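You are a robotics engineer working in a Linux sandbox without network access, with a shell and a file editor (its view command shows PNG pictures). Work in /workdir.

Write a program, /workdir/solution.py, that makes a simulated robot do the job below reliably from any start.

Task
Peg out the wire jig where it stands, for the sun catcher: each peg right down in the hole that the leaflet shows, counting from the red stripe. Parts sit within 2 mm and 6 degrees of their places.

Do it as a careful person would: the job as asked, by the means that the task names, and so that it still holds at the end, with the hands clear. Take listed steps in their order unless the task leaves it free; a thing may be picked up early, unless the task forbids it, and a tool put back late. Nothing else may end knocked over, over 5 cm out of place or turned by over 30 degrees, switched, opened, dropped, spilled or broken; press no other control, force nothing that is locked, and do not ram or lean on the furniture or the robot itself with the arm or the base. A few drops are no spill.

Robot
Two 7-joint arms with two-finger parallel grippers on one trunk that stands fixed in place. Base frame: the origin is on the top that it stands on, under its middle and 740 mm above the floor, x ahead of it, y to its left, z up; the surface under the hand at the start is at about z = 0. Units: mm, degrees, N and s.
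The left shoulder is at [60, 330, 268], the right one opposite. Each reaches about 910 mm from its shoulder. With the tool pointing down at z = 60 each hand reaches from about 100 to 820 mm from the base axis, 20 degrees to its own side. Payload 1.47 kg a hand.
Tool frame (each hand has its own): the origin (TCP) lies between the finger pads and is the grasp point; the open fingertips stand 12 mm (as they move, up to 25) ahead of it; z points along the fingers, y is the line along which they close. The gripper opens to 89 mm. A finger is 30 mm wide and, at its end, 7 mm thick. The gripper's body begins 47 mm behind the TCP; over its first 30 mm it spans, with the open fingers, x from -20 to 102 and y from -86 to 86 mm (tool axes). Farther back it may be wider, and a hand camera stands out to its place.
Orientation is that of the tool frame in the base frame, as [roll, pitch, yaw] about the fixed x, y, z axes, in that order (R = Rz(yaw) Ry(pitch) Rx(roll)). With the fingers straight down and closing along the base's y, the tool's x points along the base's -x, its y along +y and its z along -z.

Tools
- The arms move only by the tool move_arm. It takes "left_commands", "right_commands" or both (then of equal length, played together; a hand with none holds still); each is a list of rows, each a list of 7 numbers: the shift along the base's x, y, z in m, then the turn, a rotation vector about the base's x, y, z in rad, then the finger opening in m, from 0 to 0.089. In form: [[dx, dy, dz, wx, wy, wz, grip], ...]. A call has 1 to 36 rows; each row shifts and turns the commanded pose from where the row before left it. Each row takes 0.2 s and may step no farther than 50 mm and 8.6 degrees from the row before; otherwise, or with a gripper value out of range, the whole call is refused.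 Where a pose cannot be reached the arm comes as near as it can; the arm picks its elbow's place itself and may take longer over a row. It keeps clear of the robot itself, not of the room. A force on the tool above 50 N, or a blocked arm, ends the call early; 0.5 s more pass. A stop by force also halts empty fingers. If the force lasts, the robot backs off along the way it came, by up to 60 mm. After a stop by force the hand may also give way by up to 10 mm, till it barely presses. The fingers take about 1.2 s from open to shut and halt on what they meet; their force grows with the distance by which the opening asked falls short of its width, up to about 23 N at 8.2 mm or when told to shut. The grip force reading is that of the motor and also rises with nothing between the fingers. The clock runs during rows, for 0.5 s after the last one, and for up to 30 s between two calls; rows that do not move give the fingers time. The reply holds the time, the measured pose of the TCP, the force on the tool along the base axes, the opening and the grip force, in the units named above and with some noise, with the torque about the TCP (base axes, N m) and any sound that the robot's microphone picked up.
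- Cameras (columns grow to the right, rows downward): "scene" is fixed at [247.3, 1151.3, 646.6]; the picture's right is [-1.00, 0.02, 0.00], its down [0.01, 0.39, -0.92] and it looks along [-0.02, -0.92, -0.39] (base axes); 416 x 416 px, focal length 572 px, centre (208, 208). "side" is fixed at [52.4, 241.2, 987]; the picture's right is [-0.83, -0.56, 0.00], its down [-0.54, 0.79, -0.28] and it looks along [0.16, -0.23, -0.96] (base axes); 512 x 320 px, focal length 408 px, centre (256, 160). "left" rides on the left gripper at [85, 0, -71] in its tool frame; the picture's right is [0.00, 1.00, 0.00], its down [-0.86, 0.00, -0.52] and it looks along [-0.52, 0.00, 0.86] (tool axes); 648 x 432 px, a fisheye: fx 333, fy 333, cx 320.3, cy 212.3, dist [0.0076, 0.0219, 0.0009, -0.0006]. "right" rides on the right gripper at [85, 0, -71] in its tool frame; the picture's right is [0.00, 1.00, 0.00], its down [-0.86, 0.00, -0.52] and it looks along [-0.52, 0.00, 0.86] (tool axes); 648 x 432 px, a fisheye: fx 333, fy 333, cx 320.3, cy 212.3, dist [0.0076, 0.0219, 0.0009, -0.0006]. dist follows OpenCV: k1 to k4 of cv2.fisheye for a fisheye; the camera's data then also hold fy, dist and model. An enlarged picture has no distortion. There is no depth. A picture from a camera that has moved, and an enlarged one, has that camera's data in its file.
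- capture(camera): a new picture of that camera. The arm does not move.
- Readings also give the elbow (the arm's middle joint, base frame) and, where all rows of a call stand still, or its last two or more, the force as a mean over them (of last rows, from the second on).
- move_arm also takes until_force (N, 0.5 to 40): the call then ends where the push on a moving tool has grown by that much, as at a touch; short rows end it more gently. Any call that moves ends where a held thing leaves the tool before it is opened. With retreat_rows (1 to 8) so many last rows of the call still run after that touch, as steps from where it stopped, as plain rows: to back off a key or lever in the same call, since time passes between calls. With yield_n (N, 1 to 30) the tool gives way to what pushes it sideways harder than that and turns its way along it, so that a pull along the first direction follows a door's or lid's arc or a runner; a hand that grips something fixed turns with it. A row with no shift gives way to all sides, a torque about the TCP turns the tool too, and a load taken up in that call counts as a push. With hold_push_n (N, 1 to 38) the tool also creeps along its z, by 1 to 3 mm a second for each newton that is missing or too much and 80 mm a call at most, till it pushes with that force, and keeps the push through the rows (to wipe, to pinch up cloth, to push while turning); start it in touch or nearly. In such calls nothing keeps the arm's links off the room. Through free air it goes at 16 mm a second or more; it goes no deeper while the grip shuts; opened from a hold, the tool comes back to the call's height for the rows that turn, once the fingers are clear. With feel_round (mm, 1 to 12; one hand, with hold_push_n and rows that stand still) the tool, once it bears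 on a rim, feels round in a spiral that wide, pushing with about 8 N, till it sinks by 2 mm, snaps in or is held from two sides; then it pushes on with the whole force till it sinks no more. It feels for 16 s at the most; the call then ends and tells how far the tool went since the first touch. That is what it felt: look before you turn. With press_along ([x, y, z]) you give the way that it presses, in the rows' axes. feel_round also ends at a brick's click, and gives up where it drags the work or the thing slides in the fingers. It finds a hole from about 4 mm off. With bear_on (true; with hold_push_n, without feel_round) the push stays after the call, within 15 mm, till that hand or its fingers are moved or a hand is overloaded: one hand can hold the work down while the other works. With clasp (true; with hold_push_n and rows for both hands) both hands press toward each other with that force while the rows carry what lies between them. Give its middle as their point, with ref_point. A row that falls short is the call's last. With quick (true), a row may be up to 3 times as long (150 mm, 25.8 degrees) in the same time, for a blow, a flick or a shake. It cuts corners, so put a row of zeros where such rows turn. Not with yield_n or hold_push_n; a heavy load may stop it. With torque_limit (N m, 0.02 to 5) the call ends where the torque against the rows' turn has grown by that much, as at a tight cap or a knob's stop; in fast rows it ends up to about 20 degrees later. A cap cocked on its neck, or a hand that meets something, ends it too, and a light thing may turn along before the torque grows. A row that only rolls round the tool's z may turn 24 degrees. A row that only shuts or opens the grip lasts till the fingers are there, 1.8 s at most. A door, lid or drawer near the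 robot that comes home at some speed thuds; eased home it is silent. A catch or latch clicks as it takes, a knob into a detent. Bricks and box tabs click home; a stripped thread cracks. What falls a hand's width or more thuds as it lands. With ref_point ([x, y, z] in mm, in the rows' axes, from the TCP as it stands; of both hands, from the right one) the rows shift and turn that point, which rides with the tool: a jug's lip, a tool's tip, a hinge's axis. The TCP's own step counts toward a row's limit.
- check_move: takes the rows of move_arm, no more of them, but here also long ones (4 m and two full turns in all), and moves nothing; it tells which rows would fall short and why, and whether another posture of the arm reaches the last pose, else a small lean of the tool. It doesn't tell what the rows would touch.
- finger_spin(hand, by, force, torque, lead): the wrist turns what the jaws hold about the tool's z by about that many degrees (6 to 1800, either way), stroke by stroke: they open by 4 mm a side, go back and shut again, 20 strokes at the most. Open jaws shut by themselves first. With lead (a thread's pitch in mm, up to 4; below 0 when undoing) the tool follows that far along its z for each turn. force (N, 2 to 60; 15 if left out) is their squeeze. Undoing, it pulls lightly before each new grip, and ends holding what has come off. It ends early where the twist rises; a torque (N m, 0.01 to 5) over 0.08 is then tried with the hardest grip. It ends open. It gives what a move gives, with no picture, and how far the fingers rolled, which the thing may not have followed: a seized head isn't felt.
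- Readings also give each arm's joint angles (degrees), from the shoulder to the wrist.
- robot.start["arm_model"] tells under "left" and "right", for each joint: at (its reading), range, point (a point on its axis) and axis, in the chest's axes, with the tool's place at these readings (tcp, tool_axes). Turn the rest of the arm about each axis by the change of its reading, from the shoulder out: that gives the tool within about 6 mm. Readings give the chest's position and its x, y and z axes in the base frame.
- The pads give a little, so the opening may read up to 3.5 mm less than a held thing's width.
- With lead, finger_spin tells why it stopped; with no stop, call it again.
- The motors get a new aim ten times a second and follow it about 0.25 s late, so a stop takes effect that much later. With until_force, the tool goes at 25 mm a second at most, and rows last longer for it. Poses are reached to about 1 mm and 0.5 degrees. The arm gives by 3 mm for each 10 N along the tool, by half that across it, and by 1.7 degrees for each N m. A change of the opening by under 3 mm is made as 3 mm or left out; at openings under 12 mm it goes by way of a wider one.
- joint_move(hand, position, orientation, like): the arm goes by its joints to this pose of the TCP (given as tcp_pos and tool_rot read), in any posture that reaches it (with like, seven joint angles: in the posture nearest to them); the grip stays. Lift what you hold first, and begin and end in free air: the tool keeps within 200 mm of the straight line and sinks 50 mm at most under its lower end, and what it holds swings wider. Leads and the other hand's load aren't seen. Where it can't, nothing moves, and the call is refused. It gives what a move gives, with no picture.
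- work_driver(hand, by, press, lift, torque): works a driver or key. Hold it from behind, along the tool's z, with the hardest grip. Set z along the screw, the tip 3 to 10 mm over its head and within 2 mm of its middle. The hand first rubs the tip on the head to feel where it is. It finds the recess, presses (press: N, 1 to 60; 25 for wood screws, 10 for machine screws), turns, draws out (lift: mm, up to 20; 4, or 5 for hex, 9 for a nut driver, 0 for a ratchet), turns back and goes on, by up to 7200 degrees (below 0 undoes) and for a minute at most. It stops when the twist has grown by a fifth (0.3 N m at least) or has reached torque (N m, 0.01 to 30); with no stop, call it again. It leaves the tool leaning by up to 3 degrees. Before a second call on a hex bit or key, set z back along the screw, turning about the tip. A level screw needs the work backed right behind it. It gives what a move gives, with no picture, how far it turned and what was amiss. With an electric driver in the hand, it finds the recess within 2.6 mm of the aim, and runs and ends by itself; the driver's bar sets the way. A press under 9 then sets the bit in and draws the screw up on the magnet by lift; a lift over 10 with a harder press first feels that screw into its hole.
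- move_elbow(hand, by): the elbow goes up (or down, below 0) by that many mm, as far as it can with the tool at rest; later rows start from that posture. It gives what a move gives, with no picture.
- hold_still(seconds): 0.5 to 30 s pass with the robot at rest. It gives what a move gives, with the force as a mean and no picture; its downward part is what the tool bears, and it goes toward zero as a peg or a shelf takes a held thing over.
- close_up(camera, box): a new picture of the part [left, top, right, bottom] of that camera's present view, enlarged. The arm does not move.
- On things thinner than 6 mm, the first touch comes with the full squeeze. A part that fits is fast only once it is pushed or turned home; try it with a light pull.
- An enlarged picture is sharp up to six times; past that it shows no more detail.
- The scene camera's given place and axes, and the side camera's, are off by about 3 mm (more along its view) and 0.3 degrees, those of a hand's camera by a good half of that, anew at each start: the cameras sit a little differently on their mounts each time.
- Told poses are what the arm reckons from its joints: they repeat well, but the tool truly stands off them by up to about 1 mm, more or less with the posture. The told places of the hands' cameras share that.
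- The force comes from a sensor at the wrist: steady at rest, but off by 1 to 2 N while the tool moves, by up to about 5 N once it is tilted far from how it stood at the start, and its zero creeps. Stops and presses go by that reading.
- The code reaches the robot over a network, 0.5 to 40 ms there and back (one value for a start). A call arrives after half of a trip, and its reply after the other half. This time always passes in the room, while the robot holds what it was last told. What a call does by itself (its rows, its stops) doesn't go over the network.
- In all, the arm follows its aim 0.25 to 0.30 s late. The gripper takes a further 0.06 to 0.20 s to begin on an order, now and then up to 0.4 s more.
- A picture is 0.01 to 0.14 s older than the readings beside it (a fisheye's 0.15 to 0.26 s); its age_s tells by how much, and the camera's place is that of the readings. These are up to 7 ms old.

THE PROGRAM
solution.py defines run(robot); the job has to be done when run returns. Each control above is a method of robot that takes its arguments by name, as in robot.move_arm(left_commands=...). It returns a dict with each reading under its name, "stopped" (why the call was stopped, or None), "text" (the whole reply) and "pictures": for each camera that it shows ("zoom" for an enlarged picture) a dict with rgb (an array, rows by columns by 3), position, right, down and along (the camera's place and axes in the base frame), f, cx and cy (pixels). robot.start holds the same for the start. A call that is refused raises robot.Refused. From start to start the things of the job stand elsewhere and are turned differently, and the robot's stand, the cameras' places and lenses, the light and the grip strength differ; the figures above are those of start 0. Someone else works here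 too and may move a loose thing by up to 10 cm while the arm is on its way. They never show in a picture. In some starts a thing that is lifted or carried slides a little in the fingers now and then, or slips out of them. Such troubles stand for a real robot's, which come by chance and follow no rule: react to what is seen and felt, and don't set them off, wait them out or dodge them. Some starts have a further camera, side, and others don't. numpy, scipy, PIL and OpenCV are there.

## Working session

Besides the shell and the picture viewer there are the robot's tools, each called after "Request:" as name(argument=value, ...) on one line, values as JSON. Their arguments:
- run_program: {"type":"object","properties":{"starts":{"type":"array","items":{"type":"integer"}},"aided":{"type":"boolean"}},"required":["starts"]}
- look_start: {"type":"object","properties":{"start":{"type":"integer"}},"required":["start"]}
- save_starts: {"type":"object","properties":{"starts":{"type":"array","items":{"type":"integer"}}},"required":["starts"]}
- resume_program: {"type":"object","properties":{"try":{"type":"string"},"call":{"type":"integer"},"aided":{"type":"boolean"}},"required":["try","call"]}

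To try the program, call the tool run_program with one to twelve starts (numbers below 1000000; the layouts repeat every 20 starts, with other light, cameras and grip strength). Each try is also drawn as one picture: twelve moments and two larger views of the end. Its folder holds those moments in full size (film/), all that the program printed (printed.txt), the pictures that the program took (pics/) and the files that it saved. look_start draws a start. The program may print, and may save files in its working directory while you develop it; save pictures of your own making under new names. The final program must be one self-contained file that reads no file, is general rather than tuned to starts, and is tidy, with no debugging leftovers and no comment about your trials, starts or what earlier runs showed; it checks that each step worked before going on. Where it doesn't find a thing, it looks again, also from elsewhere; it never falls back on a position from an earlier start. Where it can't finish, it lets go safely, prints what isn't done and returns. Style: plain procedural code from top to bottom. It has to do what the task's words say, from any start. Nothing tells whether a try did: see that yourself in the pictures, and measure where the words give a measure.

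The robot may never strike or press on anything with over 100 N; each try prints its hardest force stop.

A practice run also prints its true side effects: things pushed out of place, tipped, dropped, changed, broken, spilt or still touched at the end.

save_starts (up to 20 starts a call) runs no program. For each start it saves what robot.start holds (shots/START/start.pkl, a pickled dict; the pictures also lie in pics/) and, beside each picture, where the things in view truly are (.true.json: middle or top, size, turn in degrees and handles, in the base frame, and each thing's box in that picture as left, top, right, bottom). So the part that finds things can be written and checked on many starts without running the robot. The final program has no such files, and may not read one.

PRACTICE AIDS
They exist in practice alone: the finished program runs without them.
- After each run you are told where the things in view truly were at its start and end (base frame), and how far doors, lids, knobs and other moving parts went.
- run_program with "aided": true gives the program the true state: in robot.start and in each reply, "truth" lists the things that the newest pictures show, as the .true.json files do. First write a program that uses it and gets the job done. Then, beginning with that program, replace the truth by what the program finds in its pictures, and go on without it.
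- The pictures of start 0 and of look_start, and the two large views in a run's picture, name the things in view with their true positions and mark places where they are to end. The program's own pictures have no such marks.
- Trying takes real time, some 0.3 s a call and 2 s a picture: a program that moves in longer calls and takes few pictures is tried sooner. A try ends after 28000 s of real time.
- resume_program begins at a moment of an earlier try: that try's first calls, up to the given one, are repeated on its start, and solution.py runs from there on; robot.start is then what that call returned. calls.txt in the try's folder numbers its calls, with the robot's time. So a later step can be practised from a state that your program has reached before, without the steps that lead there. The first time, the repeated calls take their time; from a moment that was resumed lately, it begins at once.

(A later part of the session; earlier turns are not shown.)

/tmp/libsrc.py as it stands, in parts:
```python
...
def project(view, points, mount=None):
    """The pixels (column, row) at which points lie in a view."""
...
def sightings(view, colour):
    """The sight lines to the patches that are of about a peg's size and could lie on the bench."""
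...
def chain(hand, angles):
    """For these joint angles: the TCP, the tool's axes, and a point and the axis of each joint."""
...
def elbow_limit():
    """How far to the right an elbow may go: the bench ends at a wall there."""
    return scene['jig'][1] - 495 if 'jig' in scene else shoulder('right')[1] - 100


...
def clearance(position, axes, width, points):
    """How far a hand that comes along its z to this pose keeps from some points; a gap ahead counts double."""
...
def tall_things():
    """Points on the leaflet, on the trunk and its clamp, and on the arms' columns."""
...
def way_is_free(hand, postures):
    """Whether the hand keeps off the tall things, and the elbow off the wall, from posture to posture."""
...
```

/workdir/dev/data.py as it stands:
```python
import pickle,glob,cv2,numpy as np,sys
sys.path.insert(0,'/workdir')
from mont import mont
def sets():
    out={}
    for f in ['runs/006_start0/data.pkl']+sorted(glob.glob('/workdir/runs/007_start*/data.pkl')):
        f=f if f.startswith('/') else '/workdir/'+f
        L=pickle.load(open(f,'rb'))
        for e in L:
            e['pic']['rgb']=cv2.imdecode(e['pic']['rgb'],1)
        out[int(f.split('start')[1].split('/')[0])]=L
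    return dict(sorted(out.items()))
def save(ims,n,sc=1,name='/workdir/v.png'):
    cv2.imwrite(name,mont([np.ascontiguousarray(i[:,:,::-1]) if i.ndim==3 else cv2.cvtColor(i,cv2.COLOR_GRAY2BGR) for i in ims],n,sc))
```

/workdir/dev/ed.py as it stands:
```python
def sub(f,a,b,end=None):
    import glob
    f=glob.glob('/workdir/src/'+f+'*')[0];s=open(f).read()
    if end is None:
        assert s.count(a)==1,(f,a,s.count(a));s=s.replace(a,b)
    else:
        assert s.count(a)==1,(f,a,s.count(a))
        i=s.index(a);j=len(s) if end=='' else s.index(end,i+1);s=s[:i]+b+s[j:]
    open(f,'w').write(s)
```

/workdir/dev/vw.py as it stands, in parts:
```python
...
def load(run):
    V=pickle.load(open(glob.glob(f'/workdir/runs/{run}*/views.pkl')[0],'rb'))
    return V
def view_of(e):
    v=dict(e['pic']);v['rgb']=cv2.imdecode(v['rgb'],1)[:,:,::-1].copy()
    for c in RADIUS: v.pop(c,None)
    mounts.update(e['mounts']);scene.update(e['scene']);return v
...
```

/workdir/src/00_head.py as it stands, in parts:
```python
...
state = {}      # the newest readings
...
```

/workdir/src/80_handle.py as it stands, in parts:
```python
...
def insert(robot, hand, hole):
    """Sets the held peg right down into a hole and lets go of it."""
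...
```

```bash
cd /workdir; cat runs/015_start11/log.txt | cut -c1-200; cat runs/015_start11/calls.txt | cut -c1-250; echo; cat runs/015_start7/log.txt | cut -c1-200
```

```text
   9.0      !! travel the right hand has no free way to [210. -30. 270.]
   9.0      !! travel the right hand has no free way to [210. -30. 270.]
   9.0      !! travel the right hand has no free way to [210. -30. 270.]
   9.0      !! travel the right hand has no free way to [210. -30. 270.]
   9.0      !! travel the right hand has no free way to [210. -30. 270.]
   9.0      !! travel the right hand has no free way to [210. -30. 270.]
   9.0      !! travel the right hand has no free way to [210. -30. 270.]
   9.0      !! travel the right hand has no free way to [270.  20. 270.]
   9.0      !! travel the right hand has no free way to [270.  20. 270.]
   9.0      !! travel the right hand has no free way to [270.  20. 270.]
   9.0      !! travel the right hand has no free way to [270.  20. 270.]
   9.0      !! travel the right hand has no free way to [270.  20. 270.]
   9.0      !! travel the right hand has no free way to [270.  20. 270.]
   9.0      !! travel the right hand has no free way to [230.  60. 270.]
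   9.0      !! travel the right hand has no free way to [230.  60. 270.]
   9.0      !! travel the right hand has no free way to [230.  60. 270.]
   9.0      !! travel the right hand has no free way to [230.  60. 270.]
   9.0      !! travel the right hand has no free way to [230.  60. 270.]
   9.0      !! travel the right hand has no free way to [230.  60. 270.]
   9.0      !! travel the right hand has no free way to [230.  60. 270.]
   9.0      !! travel the right hand has no free way to [260. -90. 270.]
   9.0      !! travel the right hand has no free way to [260. -90. 270.]
   9.0      !! travel the right hand has no free way to [260. -90. 270.]
   9.0      !! travel the right hand has no free way to [260. -90. 270.]
   9.0      !! travel the right hand has no free way to [260. -90. 270.]
   9.0    !! locate_jig the jig was not found
   9.0  free_hands 
   9.0    !! travel the right hand has no free way to [ 340. -300.  270.]
   9.0  cpu 0
1 1.0 s move_arm
2 2.1 s move_arm
3 4.0 s joint_move
4 5.3 s joint_move
5 6.6 s joint_move
6 7.8 s joint_move
7 9.0 s move_arm

  16.4   -> locate_jig [280.6  35.   -0.2  27. ]
  32.2   -> survey ({'foot': array([414.6, -53. ,   0. ]), 'yaw': np.float64(0.0)}, ['b[368. 247.  36.]', 'b[ 257. -111.   40.]', 'r[ 384. -135.   26.]', 'r[283. 260.  25.]', 'g[202. 262.  25.]', 'g[ 
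  43.0   -> read_leaflet 8
  56.1   -> calibrate ('right', array([-0.6, -1.2,  1.2,  0. , -0. ,  0.2]), array([279.9,  34.8,  -0. ,  27. ]))
  82.2   -> calibrate ('left', array([-0.5, -0.2, -0.9, -0.1,  0.1,  0. ]), array([279.6,  34.9,   0.1,  27. ]))
  82.2  fill_hole  blue (-1, 0)
  89.4     -> inspect blue c[ 257.3 -109.8   36.5] a[   0    0 -100] f0.81 true d[ 0.7 -0.2 -0.5] tilt 0
  98.8         short by -0.5 F [0.2, -0.3, 0.1] False
 103.8       -> check_hold #16 left c[ 0.3 -0.  19.7] pitch 0.1 fit 0.98 w 23.9 free 0.0 true d[-0.8 -0.3 -0. ] tilt 0
 103.8     -> pick ('left', 'az-45/z[   0    0 -100]')
 103.8    insert  left (-1, 0)
 107.0       -> check_hold #17 left c[ 0.3 -0.  20.4] pitch 0.1 fit 0.96 w 23.9 free 0.0 true d[-0.4 -0.7 -0.6] tilt 0
 107.0       -> follow_jig (True, array([279.9,  35. ,   0.1,  26.9]))
 111.1         short by -0.0 F [0.3, -0.4, -0.3] False
 116.1         short by 2.9 F [0.5, -0.6, 0.7] True
 120.9  fill_hole  blue (1, 0)
 130.5     -> inspect blue c[367.9 246.8  33.8] a[   0    0 -100] f0.90 true d[0.1 0.2 0.2] tilt 0
 140.6         short by -0.3 F [0.3, -0.4, 0.1] False
 146.0       -> check_hold #22 left c[-0.  -0.  19.4] pitch 0.1 fit 0.96 w 23.9 free 0.0 true d[ 0.1 -0.5  0.5] tilt 0
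 146.0     -> pick ('left', 'az-60/z[   0    0 -100]')
 146.0    insert  left (1, 0)
 150.1       -> check_hold #23 left c[-0.  -0.  19.6] pitch 0.1 fit 0.98 w 23.9 free 0.0 true d[-1.1 -0.2  0. ] tilt 0
 150.1       -> follow_jig (True, array([279.3,  34.7,   0.2,  27. ]))
 153.3         short by -0.4 F [0.3, -0.2, -0.3] False
 158.3         short by 3.2 F [0.2, 0.2, 0.7] True
 163.3  fill_hole  red (0, -2)
 171.8     -> inspect red c[ 383.6 -135.4   22.7] a[   0    0 -100] f0.97 true d[0.4 0.4 0.3] tilt 0
 183.2         short by -0.5 F [0.4, -0.3, 0.3] False
 188.4       -> check_hold #28 left c[ 7.8 -0.  19.9] pitch 0.0 fit 1.00 w 18.0 free 0.0 true d[-0.6  0.3 -0.4] tilt 0
 188.4     -> pick ('left', 'az150/z[   0    0 -100]')
 188.4    insert  left (0, -2)
 192.9        !! travel the left arm was stopped on its way: stopped (left hand): the held thing left the tool; the commanded pose is now the measured one
 192.9      !! insert the left arm was stopped on its way: stopped (left hand): the held thing left the tool; the commanded pose is now the measured one
 192.9    !! fill_hole the left arm was stopped on its way: stopped (left hand): the held thing left the tool; the commanded pose is now the measured one
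 192.9  free_hands 
 202.2     -> follow_jig (True, array([279.7,  34.9,   0.1,  27. ]))
 202.2     -> follow_jig (True, array([279.5,  35. ,   0.1,  27. ]))
 202.2   -> review 2
 217.1   -> survey ({'foot': array([413.5, -53. ,   0. ]), 'yaw': np.float64(0.0)}, ['r[282. 260.  22.]', 'r[318. -59.  39.]', 'g[200. 261.  24.]', 'g[ 176. -118.   25.]', 'g[ 302. -111.   39.]', 'g[3
 217.1  fill_hole  red (0, -2)
 225.5     -> inspect red c[320.8 -60.9  33.7] a[   0    0 -100] f0.96 true d[ 0.2 -0.1  0.3] tilt 1
 234.9         short by 0.1 F [0.2, -0.2, 0.1] False
 240.9       -> check_hold #38 left c[-0.4 -0.  19.8] pitch 0.1 fit 0.95 w 18.0 free 0.0 true d[-0.5 -0.4  0.1] tilt 0
 240.9     -> pick ('left', 'az-90/z[   1    0 -100]')
 240.9    insert  left (0, -2)
 243.3       -> check_hold #39 left c[-0.7 -0.  20.6] pitch 0.1 fit 1.00 w 18.0 free 0.0 true d[ 0.8 -0.4 -0.3] tilt 1
 243.3       -> follow_jig (True, array([279.5,  34.9,   0.1,  26.9]))
 247.2         short by 0.1 F [0.2, -0.3, -0.1] False
 252.4         short by 2.9 F [0.3, -0.3, 0.5] True
 257.2  fill_hole  red (0, 2)
 266.3     -> inspect red c[281.9 259.1  22.5] a[   0    0 -100] f0.93 true d[ 0.1 -0.1  0.5] tilt 0
 287.6         short by 0.1 F [-0.1, 0.1, 0.7] False
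 292.8       -> check_hold #44 right c[-0.2 -0.  20. ] pitch -0.1 fit 0.98 w 18.0 free 0.0 true d[ 0.9 -0.2 -0.1] tilt 0
 292.8     -> pick ('right', 'az180/z[   0    0 -100]')
 292.8    insert  right (0, 2)
 297.1       -> check_hold #45 right c[-0.5 -0.  20.3] pitch -0.0 fit 0.95 w 18.0 free 0.0 true d[ 1.3  0.6 -1.4] tilt 0
 297.1       -> follow_jig (True, array([279.7,  34.9,  -0. ,  27.2]))
 300.3         short by 0.1 F [-0.1, -0.1, 0.5] False
 304.1         short by 11.9 F [-0.1, -0.2, 0.7] True
 306.3      play right {'hold_push_n': 9} [279.7  73.4  67. ] [-0.3, -1.3, 2.3] w 17.6 | None
 309.2       -> check_hold #46 right c[ 2.   0.  17.2] pitch -0.0 fit 0.77 w 17.6 free 0.0 true d[-1.2  0.2  2.6] tilt 1
 310.3       -> follow_jig (True, array([279.9,  35. ,  -0.1,  27. ]))
 311.8         short by 0.4 F [-0.1, 0.1, 0.2] False
 315.3         short by 15.5 F [-0.4, 0.7, 1.8] True
 317.5      play right {'hold_push_n': 9} [279.9  71.9  57.2] [-1.9, -0.5, 9.6] w 17.6 | None
 323.3  fill_hole  gold (-3, 0)
 332.0     -> inspect gold c[ 302.3 -110.2   36.3] a[   0    0 -100] f0.96 true d[ 0.7  0.2 -0.3] tilt 0
 341.1         short by -0.1 F [0.0, 0.1, 0.4] False
 346.1       -> check_hold #52 right c[-1.  -0.  20.6] pitch 0.0 fit 0.77 w 12.1 free 0.0 true d[-0.3  0.2  0.3] tilt 0
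 346.1     -> pick ('right', 'az0/z[   0    0 -100]')
 346.1    insert  right (-3, 0)
 349.3       -> check_hold #53 right c[-0.8 -0.  20.2] pitch -0.0 fit 0.88 w 12.1 free 0.0 true d[-0.5 -0.2  0.3] tilt 0
 349.3       -> follow_jig (False, array([279.9,  35. ,  -0.1,  27. ]))
 350.4       -> follow_jig (True, array([279.9,  34.5,  -0. ,  27. ]))
 355.1         short by -0.6 F [-0.3, 0.0, 0.6] False
 360.1         short by 3.3 F [-0.2, 0.0, 0.9] True
 365.1  fill_hole  gold (-2, -2)
 374.4     -> inspect gold c[200.8 260.7  23.2] a[   0    0 -100] f0.90 true d[ 0.2  0.3 -0.2] tilt 0
 383.5         short by 0.5 F [-0.2, 0.3, 0.8] False
 388.8       -> check_hold #59 right c[ 0.1 -0.  19.6] pitch -0.1 fit 0.88 w 11.5 free 0.0 true d[-0.1 -0.2  1. ] tilt 1
 388.8     -> pick ('right', 'az-60/z[   0    0 -100]')
 388.8    insert  right (-2, -2)
 393.7       -> check_hold #60 right c[-0.1 -0.  20. ] pitch -0.1 fit 0.96 w 11.5 free 0.0 true d[ 0.8 -0.3 -0.3] tilt 0
 393.7       -> follow_jig (False, array([279.9,  34.5,  -0. ,  27. ]))
 394.8       -> follow_jig (True, array([279.8,  34.6,  -0. ,  26.8]))
 398.0         short by -0.5 F [-0.4, 0.3, 0.6] False
 401.6         short by 13.3 F [-0.7, -0.1, 0.9] True
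 403.8      play right {'hold_push_n': 9} [242.2  -3.1  68.1] [-2.8, -4.1, 10.9] w 11.5 | None
 407.2         short by -0.8 F [-0.4, 0.4, 0.5] False
 412.2         short by 3.2 F [-0.3, 0.1, 1.4] True
 417.2  fill_hole  gold (-2, 2)
 426.9     -> inspect gold c[ 176.  -117.    23.2] a[   0    0 -100] f0.81 true d[ 0.  -0.  -0.2] tilt 0
 449.8         short by -0.8 F [0.2, -0.1, -0.1] False
 455.0       -> check_hold #66 left c[-7.6  0.  20. ] pitch 0.1 fit 0.95 w 12.1 free 0.0 true d[ 0.3 -0.1 -0.6] tilt 1
 455.0     -> pick ('left', 'az-180/z[   0    0 -100]')
 455.0    insert  left (-2, 2)
 458.6       -> check_hold #67 left c[-7.6 -0.  20.2] pitch 0.1 fit 0.95 w 12.1 free 0.0 true d[ 0.1 -0.3 -0.7] tilt 1
 458.6       -> follow_jig (True, array([279.7,  34.8,   0.1,  26.8]))
 461.9         short by 0.2 F [0.3, 0.0, -0.2] False
 466.9         short by 2.4 F [0.1, 0.1, 0.5] True
 471.5  fill_hole  gold (3, 0)
 480.6     -> inspect gold c[300.4 282.8   5.1] a[ 23 -97   0] f0.92 true d[ 0.2 -0.   0.9] tilt 90
 501.9         short by 0.7 F [-0.2, 0.0, 0.9] False
 507.5       -> check_hold #72 right c[-0.2 -0.  22.8] pitch -89.9 fit 0.97 w 11.5 free 0.0 true d[ 1.1  0.4 -1.2] tilt 90
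 507.5     -> pick ('right', 'az103/z[   0    0 -100]')
 507.5    put_down  right
 509.1        !! travel the right arm cannot go to [119. 155. 110.]: it found no way there; nothing moved
 518.2         short by 7.5 F [-0.1, 0.4, 1.1] True
 530.4     -> inspect gold c[120.  154.2   5.5] a[-92 -39   0] f0.99 true d[0.5 0.1 0.5] tilt 90
 541.2         short by -0.4 F [0.1, 0.3, 0.7] False
 546.8       -> check_hold #76 right c[-17.   -0.   19.7] pitch 90.0 fit 0.81 w 11.5 free 13.0 true d[0.1 0.2 0.2] tilt 90
 546.8     -> pick ('right', 'az-157/z[   0    0 -100]')
 546.8    hand_over  right
 549.1        !! travel the right arm was stopped on its way: stopped (right hand): the held thing left the tool; the commanded pose is now the measured one
 549.1      !! hand_over the right arm was stopped on its way: stopped (right hand): the held thing left the tool; the commanded pose is now the measured one
 549.1    !! fill_hole the right arm was stopped on its way: stopped (right hand): the held thing left the tool; the commanded pose is now the measured one
 549.1  free_hands 
 559.5     -> follow_jig (True, array([279.7,  34.4,  -0. ,  27.2]))
 559.5     -> follow_jig (True, array([279.8,  34.5,  -0. ,  27. ]))
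 559.5   -> review 7
 574.9   -> survey ({'foot': array([415.8, -61.5,   0. ]), 'yaw': np.float64(0.0)}, [])
 574.9  fill_hole  gold (3, 0)
 590.3     -> survey ({'foot': array([413.8, -53.5,   0. ]), 'yaw': np.float64(0.0)}, ['g[120. 102.   7.]'])
 597.5     -> inspect gold c[119.2 102.7   6.2] a[-86 -51   0] f0.89 true d[-0.   0.4 -0.2] tilt 90
 608.0         short by -0.3 F [-0.3, 0.2, 0.9] False
 613.4       -> check_hold #90 right c[-0.1  0.  20.7] pitch -90.1 fit 0.95 w 11.5 free 0.0 true d[-0.  -0.4  0.2] tilt 90
 613.4     -> pick ('right', 'az30/z[   0    0 -100]')
 613.4    put_down  right
 623.1         short by 7.0 F [-0.5, 0.1, 1.4] True
 635.5     -> inspect gold c[119.4 152.6   6.6] a[ 80 -60   0] f0.98 true d[-0.2  0.1 -0.6] tilt 90
 646.7         short by 0.2 F [-0.2, 0.2, 0.8] False
 652.1       -> check_hold #94 right c[-16.3  -0.   20.9] pitch 89.9 fit 0.89 w 11.5 free 12.3 true d[-0.6  0.4  0.1] tilt 90
 652.1     -> pick ('right', 'az-37/z[   0    0 -100]')
 652.1    hand_over  right
 666.3       -> check_hold #96 right c[-16.9  -0.   21.6] pitch 89.9 fit 0.83 w 11.5 free 12.8 true d[ 0.  -0.6  0.1] tilt 90
 670.5         short by -0.2 F [0.3, -0.4, -0.6] False
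 685.6    insert  left (3, 0)
 691.7       -> check_hold #97 left c[-0.1  0.  24.2] pitch -0.2 fit 0.96 w 12.1 free 0.0 true d[-0.4 -0.2  0.2] tilt 0
 691.7       -> follow_jig (False, array([279.8,  34.5,  -0. ,  27. ]))
 692.8       -> follow_jig (True, array([279.4,  34.3,   0.2,  26.9]))
 695.9         short by 0.3 F [0.2, -0.4, -0.4] False
 700.9         short by 3.0 F [-0.2, -0.4, 0.5] True
 713.2     -> follow_jig (True, array([279.6,  34.4,   0.1,  27. ]))
 713.2     -> follow_jig (True, array([279.6,  34.4,   0.1,  27. ]))
 713.2   -> review 8
 713.2  free_hands 
 719.0  cpu 18
```

View /workdir/runs/015_start11/film.png

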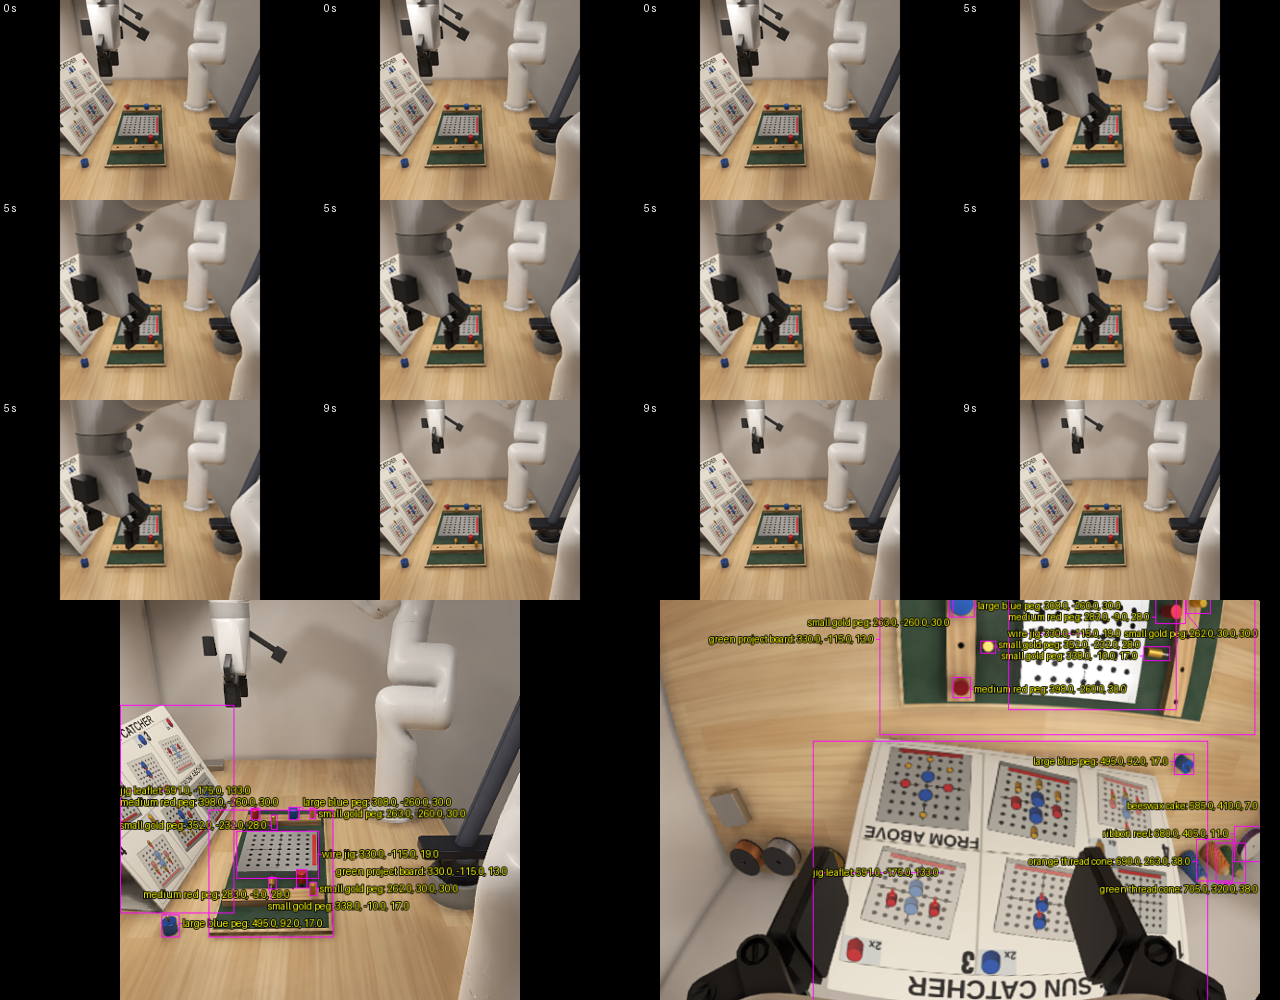

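```bash
cd /workdir && cat > /tmp/t1.py <<'EOF'
import pickle, numpy as np
np.set_printoptions(precision=0,suppress=True,linewidth=200)
for s in range(20):
    d=pickle.load(open(f'shots/{s}/start.pkl','rb'))
    print(s,np.array(d['right_tcp_pos']),np.array(d['right_elbow']),np.array(d['right_joint angles']),'|',np.array(d['left_tcp_pos']),np.array(d['left_elbow']))
EOF
timeout 100 python /tmp/t1.py; cat dev/lib.py dev/vw.py; ls runs/015_start7/ runs/015_start7/film; sed -n 150,175p runs/015_start7/calls.txt
```

```text
0 [390. -33. 323.] [  71. -316.  565.] [  37.   -7.    5.  109.    1.   78. -139.] | [413. 334. 279.] [ 12. 480. 521.]
1 [ 439. -144.  355.] [ 166. -458.  515.] [ 113.  -38.  -62.  105.  -33.   94. -125.] | [396. 239. 315.] [ 32. 460. 534.]
2 [462.  28. 290.] [ 148. -262.  544.] [  34.   12.    9.   92.   -2.   76. -137.] | [398. 455. 300.] [  9. 280. 557.]
3 [ 361. -150.  350.] [  36. -422.  550.] [  62.  -28.  -24.  120.  -11.   85. -138.] | [356. 163. 359.] [  7. 402. 552.]
4 [ 377. -106.  353.] [  53. -382.  561.] [  61.  -19.  -21.  114.   -7.   84. -138.] | [360. 154. 342.] [ 10. 396. 554.]
5 [390.  27. 320.] [ 101. -287.  560.] [  43.    1.    4.  100.   -0.   78. -133.] | [476. 462. 304.] [ 76. 311. 565.]
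6 [462. -27. 307.] [ 124. -287.  556.] [  26.    5.   12.   98.   -1.   77. -142.] | [406. 436. 352.] [ 10. 282. 557.]
7 [503.  -6. 276.] [ 173. -276.  538.] [  16.   15.   24.   91.   -6.   75. -139.] | [414. 489. 317.] [ 28. 306. 563.]
8 [389. -42. 306.] [  66. -321.  565.] [  36.   -8.    4.  113.    1.   75. -139.] | [469. 427. 294.] [ 73. 269. 559.]
9 [504. -21. 328.] [ 165. -279.  542.] [  16.   13.   22.   85.   -5.   83. -142.] | [362. 288. 354.] [  7. 500. 506.]
10 [380. -94. 351.] [  21. -322.  563.] [  14.  -17.   19.  113.    5.   83. -149.] | [421. 192. 275.] [ 76. 443. 543.]
11 [ 418. -264.  351.] [  58. -481.  525.] [  75.  -37.  -45.  117.  -25.   90. -144.] | [383.  82. 332.] [ 51. 350. 565.]
12 [459. -58. 253.] [ 111. -296.  559.] [  28.    2.    6.  111.   -0.   67. -146.] | [432. 376. 305.] [ 41. 204. 537.]
13 [386. -66. 322.] [  53. -334.  566.] [  38.  -12.    1.  114.    0.   78. -141.] | [424. 439. 277.] [ 23. 298. 562.]
14 [458.  68. 252.] [ 161. -236.  532.] [  41.   17.    5.   91.   -2.   72. -134.] | [368. 507. 360.] [ 28. 256. 555.]
15 [463.  -3. 306.] [ 135. -278.  551.] [  28.    8.   12.   95.   -2.   78. -140.] | [415. 390. 280.] [  7. 269. 555.]
16 [382. -81. 334.] [  49. -348.  565.] [  44.  -14.   -6.  114.   -1.   80. -141.] | [512. 400. 259.] [202. 121. 426.]
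17 [463.  -8. 289.] [ 134. -281.  552.] [  24.    7.   15.   98.   -2.   75. -140.] | [410. 316. 250.] [  3. 435. 541.]
18 [ 408. -218.  309.] [  64. -469.  531.] [  76.  -34.  -45.  124.  -23.   82. -140.] | [425. 182. 277.] [ 80. 434. 546.]
19 [ 371. -124.  344.] [  46. -399.  557.] [  62.  -23.  -23.  118.   -9.   83. -138.] | [396. 239. 353.] [ 52. 478. 526.]
import glob,sys
sys.path.insert(0,'/workdir/dev')
def source(upto='99'):
    return ''.join(open(f).read() for f in sorted(glob.glob('/workdir/src/[0-9]*.py')) if f.split('/')[-1][:2]<=upto)
open('/tmp/libsrc.py','w').write(source())
exec(compile(source(),'/tmp/libsrc.py','exec'),globals())
np.set_printoptions(precision=2,suppress=True,linewidth=200)
from data import sets,save
def views(L,tag,hand=None):
    out=[]
    for e in L:
        if e['tag']==tag and hand in(None,e['hand']): out.append(dict(e['pic'],hand=e['hand'],entry=e))
    return out
def truth_of(L,name): 
    return [t for e in L for t in e['truth'] if name in t['name']][0]
import pickle
def true_peg(t):
    col=[c for c in RADIUS if c in t['name']][0]
    a=np.radians(t['tilt']);ax=-np.cos(a)*UP+np.sin(a)*heading(t['yaw']-90)
    if t['tilt']<10: ax=-UP
    return dict(colour=col,centre=np.array(t['centre'],float)-6*ax,axis=ax)
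def hull_mask(v,peg,grow=0):
    F=frame(peg['axis'],np.array([.3,.8,.1]));r=RADIUS[peg['colour']]+grow
    P=np.array([peg['centre']+F@(r*heading(a)+s*(11+grow)*UP) for a in range(0,360,15) for s in(-1,1)])
    m=np.zeros(v['rgb'].shape[:2],np.uint8);cv2.fillConvexPoly(m,cv2.convexHull(np.rint(project(v,P)).astype(np.int32)),1);return m>0
def all_pegs(L):
    out={}
    for e in L:
        for t in e['truth']:
            if 'peg' in t['name']: out[(t['name'],round(t['centre'][0]/8),round(t['centre'][1]/8))]=true_peg(t)
    return list(out.values())
import json
def layout(s):
    st=pickle.load(open(f'/workdir/shots/{s}/start.pkl','rb'));state.update(st);th={}
    for f in glob.glob(f'/workdir/shots/{s}/pics/*.true.json'):
        for t in json.load(open(f))['things']: th[(t['name'],tuple(t['centre']))]=t
    T=list(th.values());J=[t for t in T if t['name']=='wire jig'][0]['centre']
    scene['jig']=scene['board']=np.array([J[0],J[1],0,27.]);L=[t for t in T if 'leaflet' in t['name']][0];yaw=L['yaw']+90
    scene['leaflet']=dict(foot=at_height(L['centre'],0)-96.5*heading(yaw),yaw=yaw)
    scene['loose']=[true_peg(t) for t in T if 'peg' in t['name']];scene['seated']=[]
PLAN=[('blue', -1, 0), ('blue', 1, 0), ('red', 0, -2), ('red', 0, 2), ('gold', -3, 0), ('gold', -2, -2), ('gold', -2, 2), ('gold', 3, 0)]
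from lib import *
def load(run):
    V=pickle.load(open(glob.glob(f'/workdir/runs/{run}*/views.pkl')[0],'rb'))
    return V
def view_of(e):
    v=dict(e['pic']);v['rgb']=cv2.imdecode(v['rgb'],1)[:,:,::-1].copy()
    for c in RADIUS: v.pop(c,None)
    mounts.update(e['mounts']);scene.update(e['scene']);return v
def draw(v,peg,col=(0,255,0),im=None):
    im=v['rgb'].copy() if im is None else im
    on,_=outline(v,cylinder(peg['centre'],peg['axis'],RADIUS[peg['colour']],HEAD))
    for p in project(v,on): cv2.circle(im,(int(round(p[0])),int(round(p[1]))),2,col,-1)
    on,_=outline(v,cylinder(peg['centre']+peg['axis']*17,peg['axis'],3,12),24)
    for p in project(v,on): cv2.circle(im,(int(round(p[0])),int(round(p[1]))),1,col,-1)
    return im
def truth_near(e,colour,near):
    T=[t for t in e['truth'] or [] if colour+' peg' in t['name']]
    return min(T,key=lambda t:np.linalg.norm(np.array(t['centre'])-near)) if T else None
runs/015_start7/:
calls.txt
film
film.png
log.txt
pics
printed.txt
solution.py
views.pkl

runs/015_start7/film:
00_0s.png
01_40s.png
02_62s.png
03_100s.png
04_126s.png
05_177s.png
06_222s.png
07_307s.png
08_381s.png
09_526s.png
10_617s.png
11_719s.png
150 192.9 s joint_move
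151 194.5 s move_arm
152 196.6 s move_arm
153 197.8 s joint_move
154 198.8 s hold_still
155 198.8 s close_up
156 201.2 s joint_move
157 202.2 s hold_still
158 202.2 s close_up
159 203.5 s move_arm
160 205.1 s joint_move
161 206.1 s hold_still
162 206.1 s capture
163 210.6 s joint_move
164 211.6 s hold_still
165 211.6 s capture
166 213.7 s joint_move
167 214.8 s hold_still
168 214.8 s capture
169 216.1 s joint_move
170 217.1 s hold_still
171 217.1 s capture
172 218.6 s move_arm
173 219.8 s joint_move
174 221.2 s joint_move
175 222.2 s hold_still
```

View /workdir/runs/015_start7/film.png

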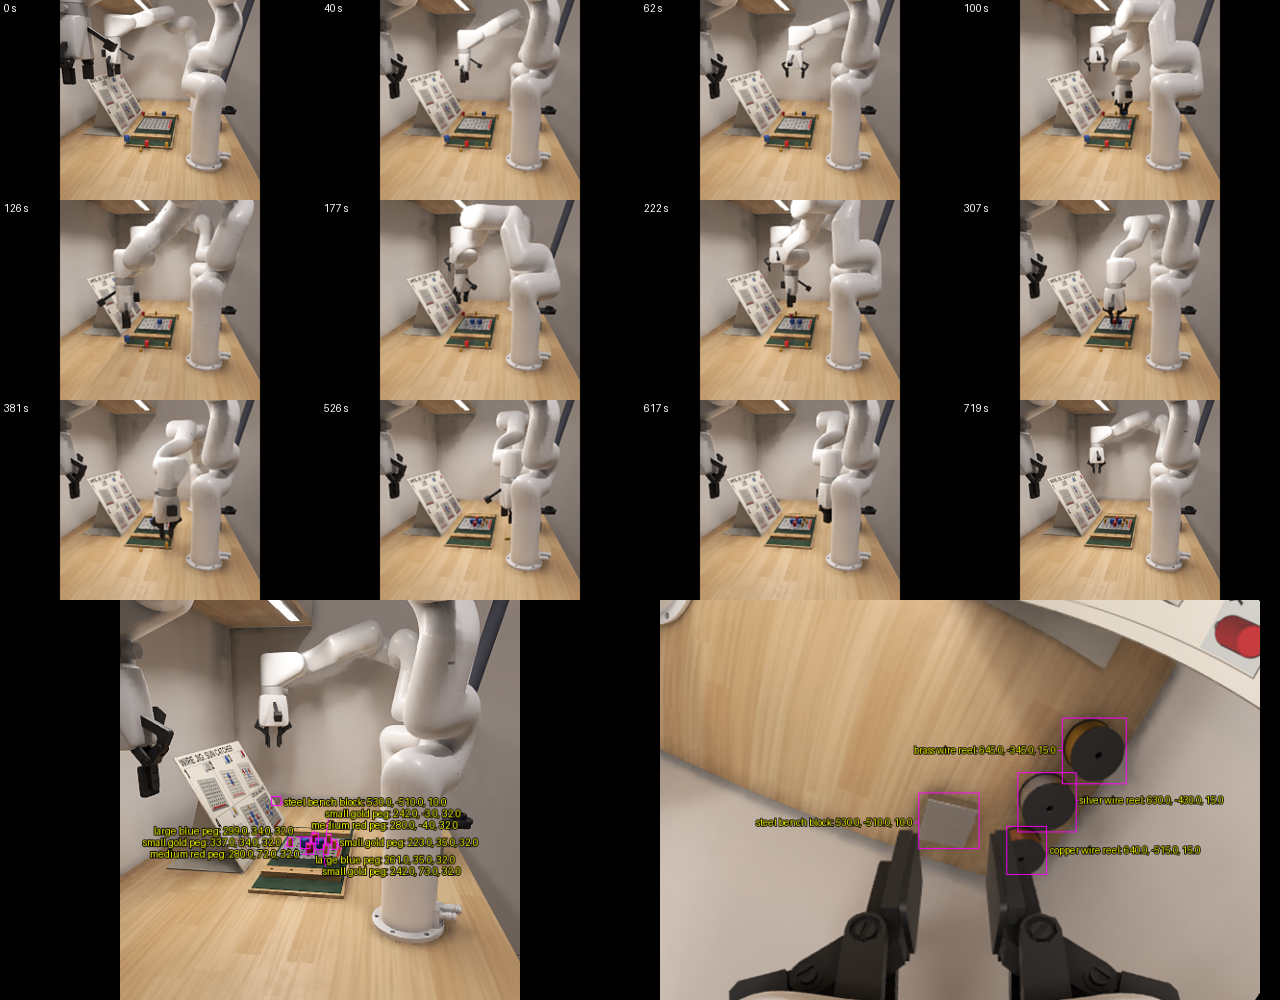

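```bash
cd /workdir && cat > /tmp/e2.py <<'EOF'
import sys; sys.path.insert(0,'/workdir/dev')
from ed import sub
sub('50','def way_is_free(','''def way_is_free(hand, postures):
    """Whether the hand keeps off the tall things and the elbow off the wall, or at least gets no nearer to them."""
    things, width = tall_things(), state[hand + '_gripper_width']
    least_gap = min(8, clearance(*chain(hand, postures[0])[:2], width, things) - 1e-3)
    rightmost = min(elbow_limit(), chain(hand, postures[0])[2][3, 1]) - 15
    for start, end in zip(postures, postures[1:]):
        for share in np.linspace(0, 1, 2 + int(np.abs(end - start).max() / 6))[1:]:
            tcp, axes, pivots, _ = chain(hand, start + share * (end - start))
            if clearance(tcp, axes, width, things) <= max(least_gap, 0) or pivots[3, 1] < rightmost:
                return False
    return True
''','')
EOF
python /tmp/e2.py; cat > /tmp/t2.py <<'EOF'
import sys; sys.path.insert(0,'/workdir/dev')
from vw import *
V=load('015_start7')
S=[e for e in V if 560<e['t']<591 and e['half'] is None]
P=np.array([119.2,102.7,6.2]);tiles=[]
for e in S:
    v=view_of(e);p=project(v,P);print(round(e['t']),e['pose'][0].round(),p.round(),[np.round(np.linalg.norm(np.cross(P-o,w)),1) for o,w in sightings(v,'gold') if np.linalg.norm(np.cross(P-o,w))<20])
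    im=v['rgb'].copy();cv2.circle(im,tuple(int(x) for x in p),16,(0,255,0),1);tiles.append(cv2.resize(im,None,fx=.62,fy=.62,interpolation=cv2.INTER_AREA))
cv2.imwrite('/tmp/a.png',np.vstack([np.hstack(tiles[:4]),np.hstack(tiles[4:8])])[:,:,::-1])
EOF
timeout 100 python /tmp/t2.py
```

```text
563 [242. -18. 270.] [444.   2.] []
566 [241. 141. 271.] [278.  -6.] []
569 [311.  -8. 270.] [132.  23.] [np.float64(0.3)]
575 [312. 132. 271.] [496.  99.] [np.float64(0.7)]
579 [256. 100. 270.] [446. 123.] [np.float64(0.4)]
585 [255. -40. 270.] [179. -15.] []
588 [186. -50. 270.] [468.  60.] [np.float64(0.8)]
590 [185. 110. 270.] [310.  51.] [np.float64(0.5)]
```

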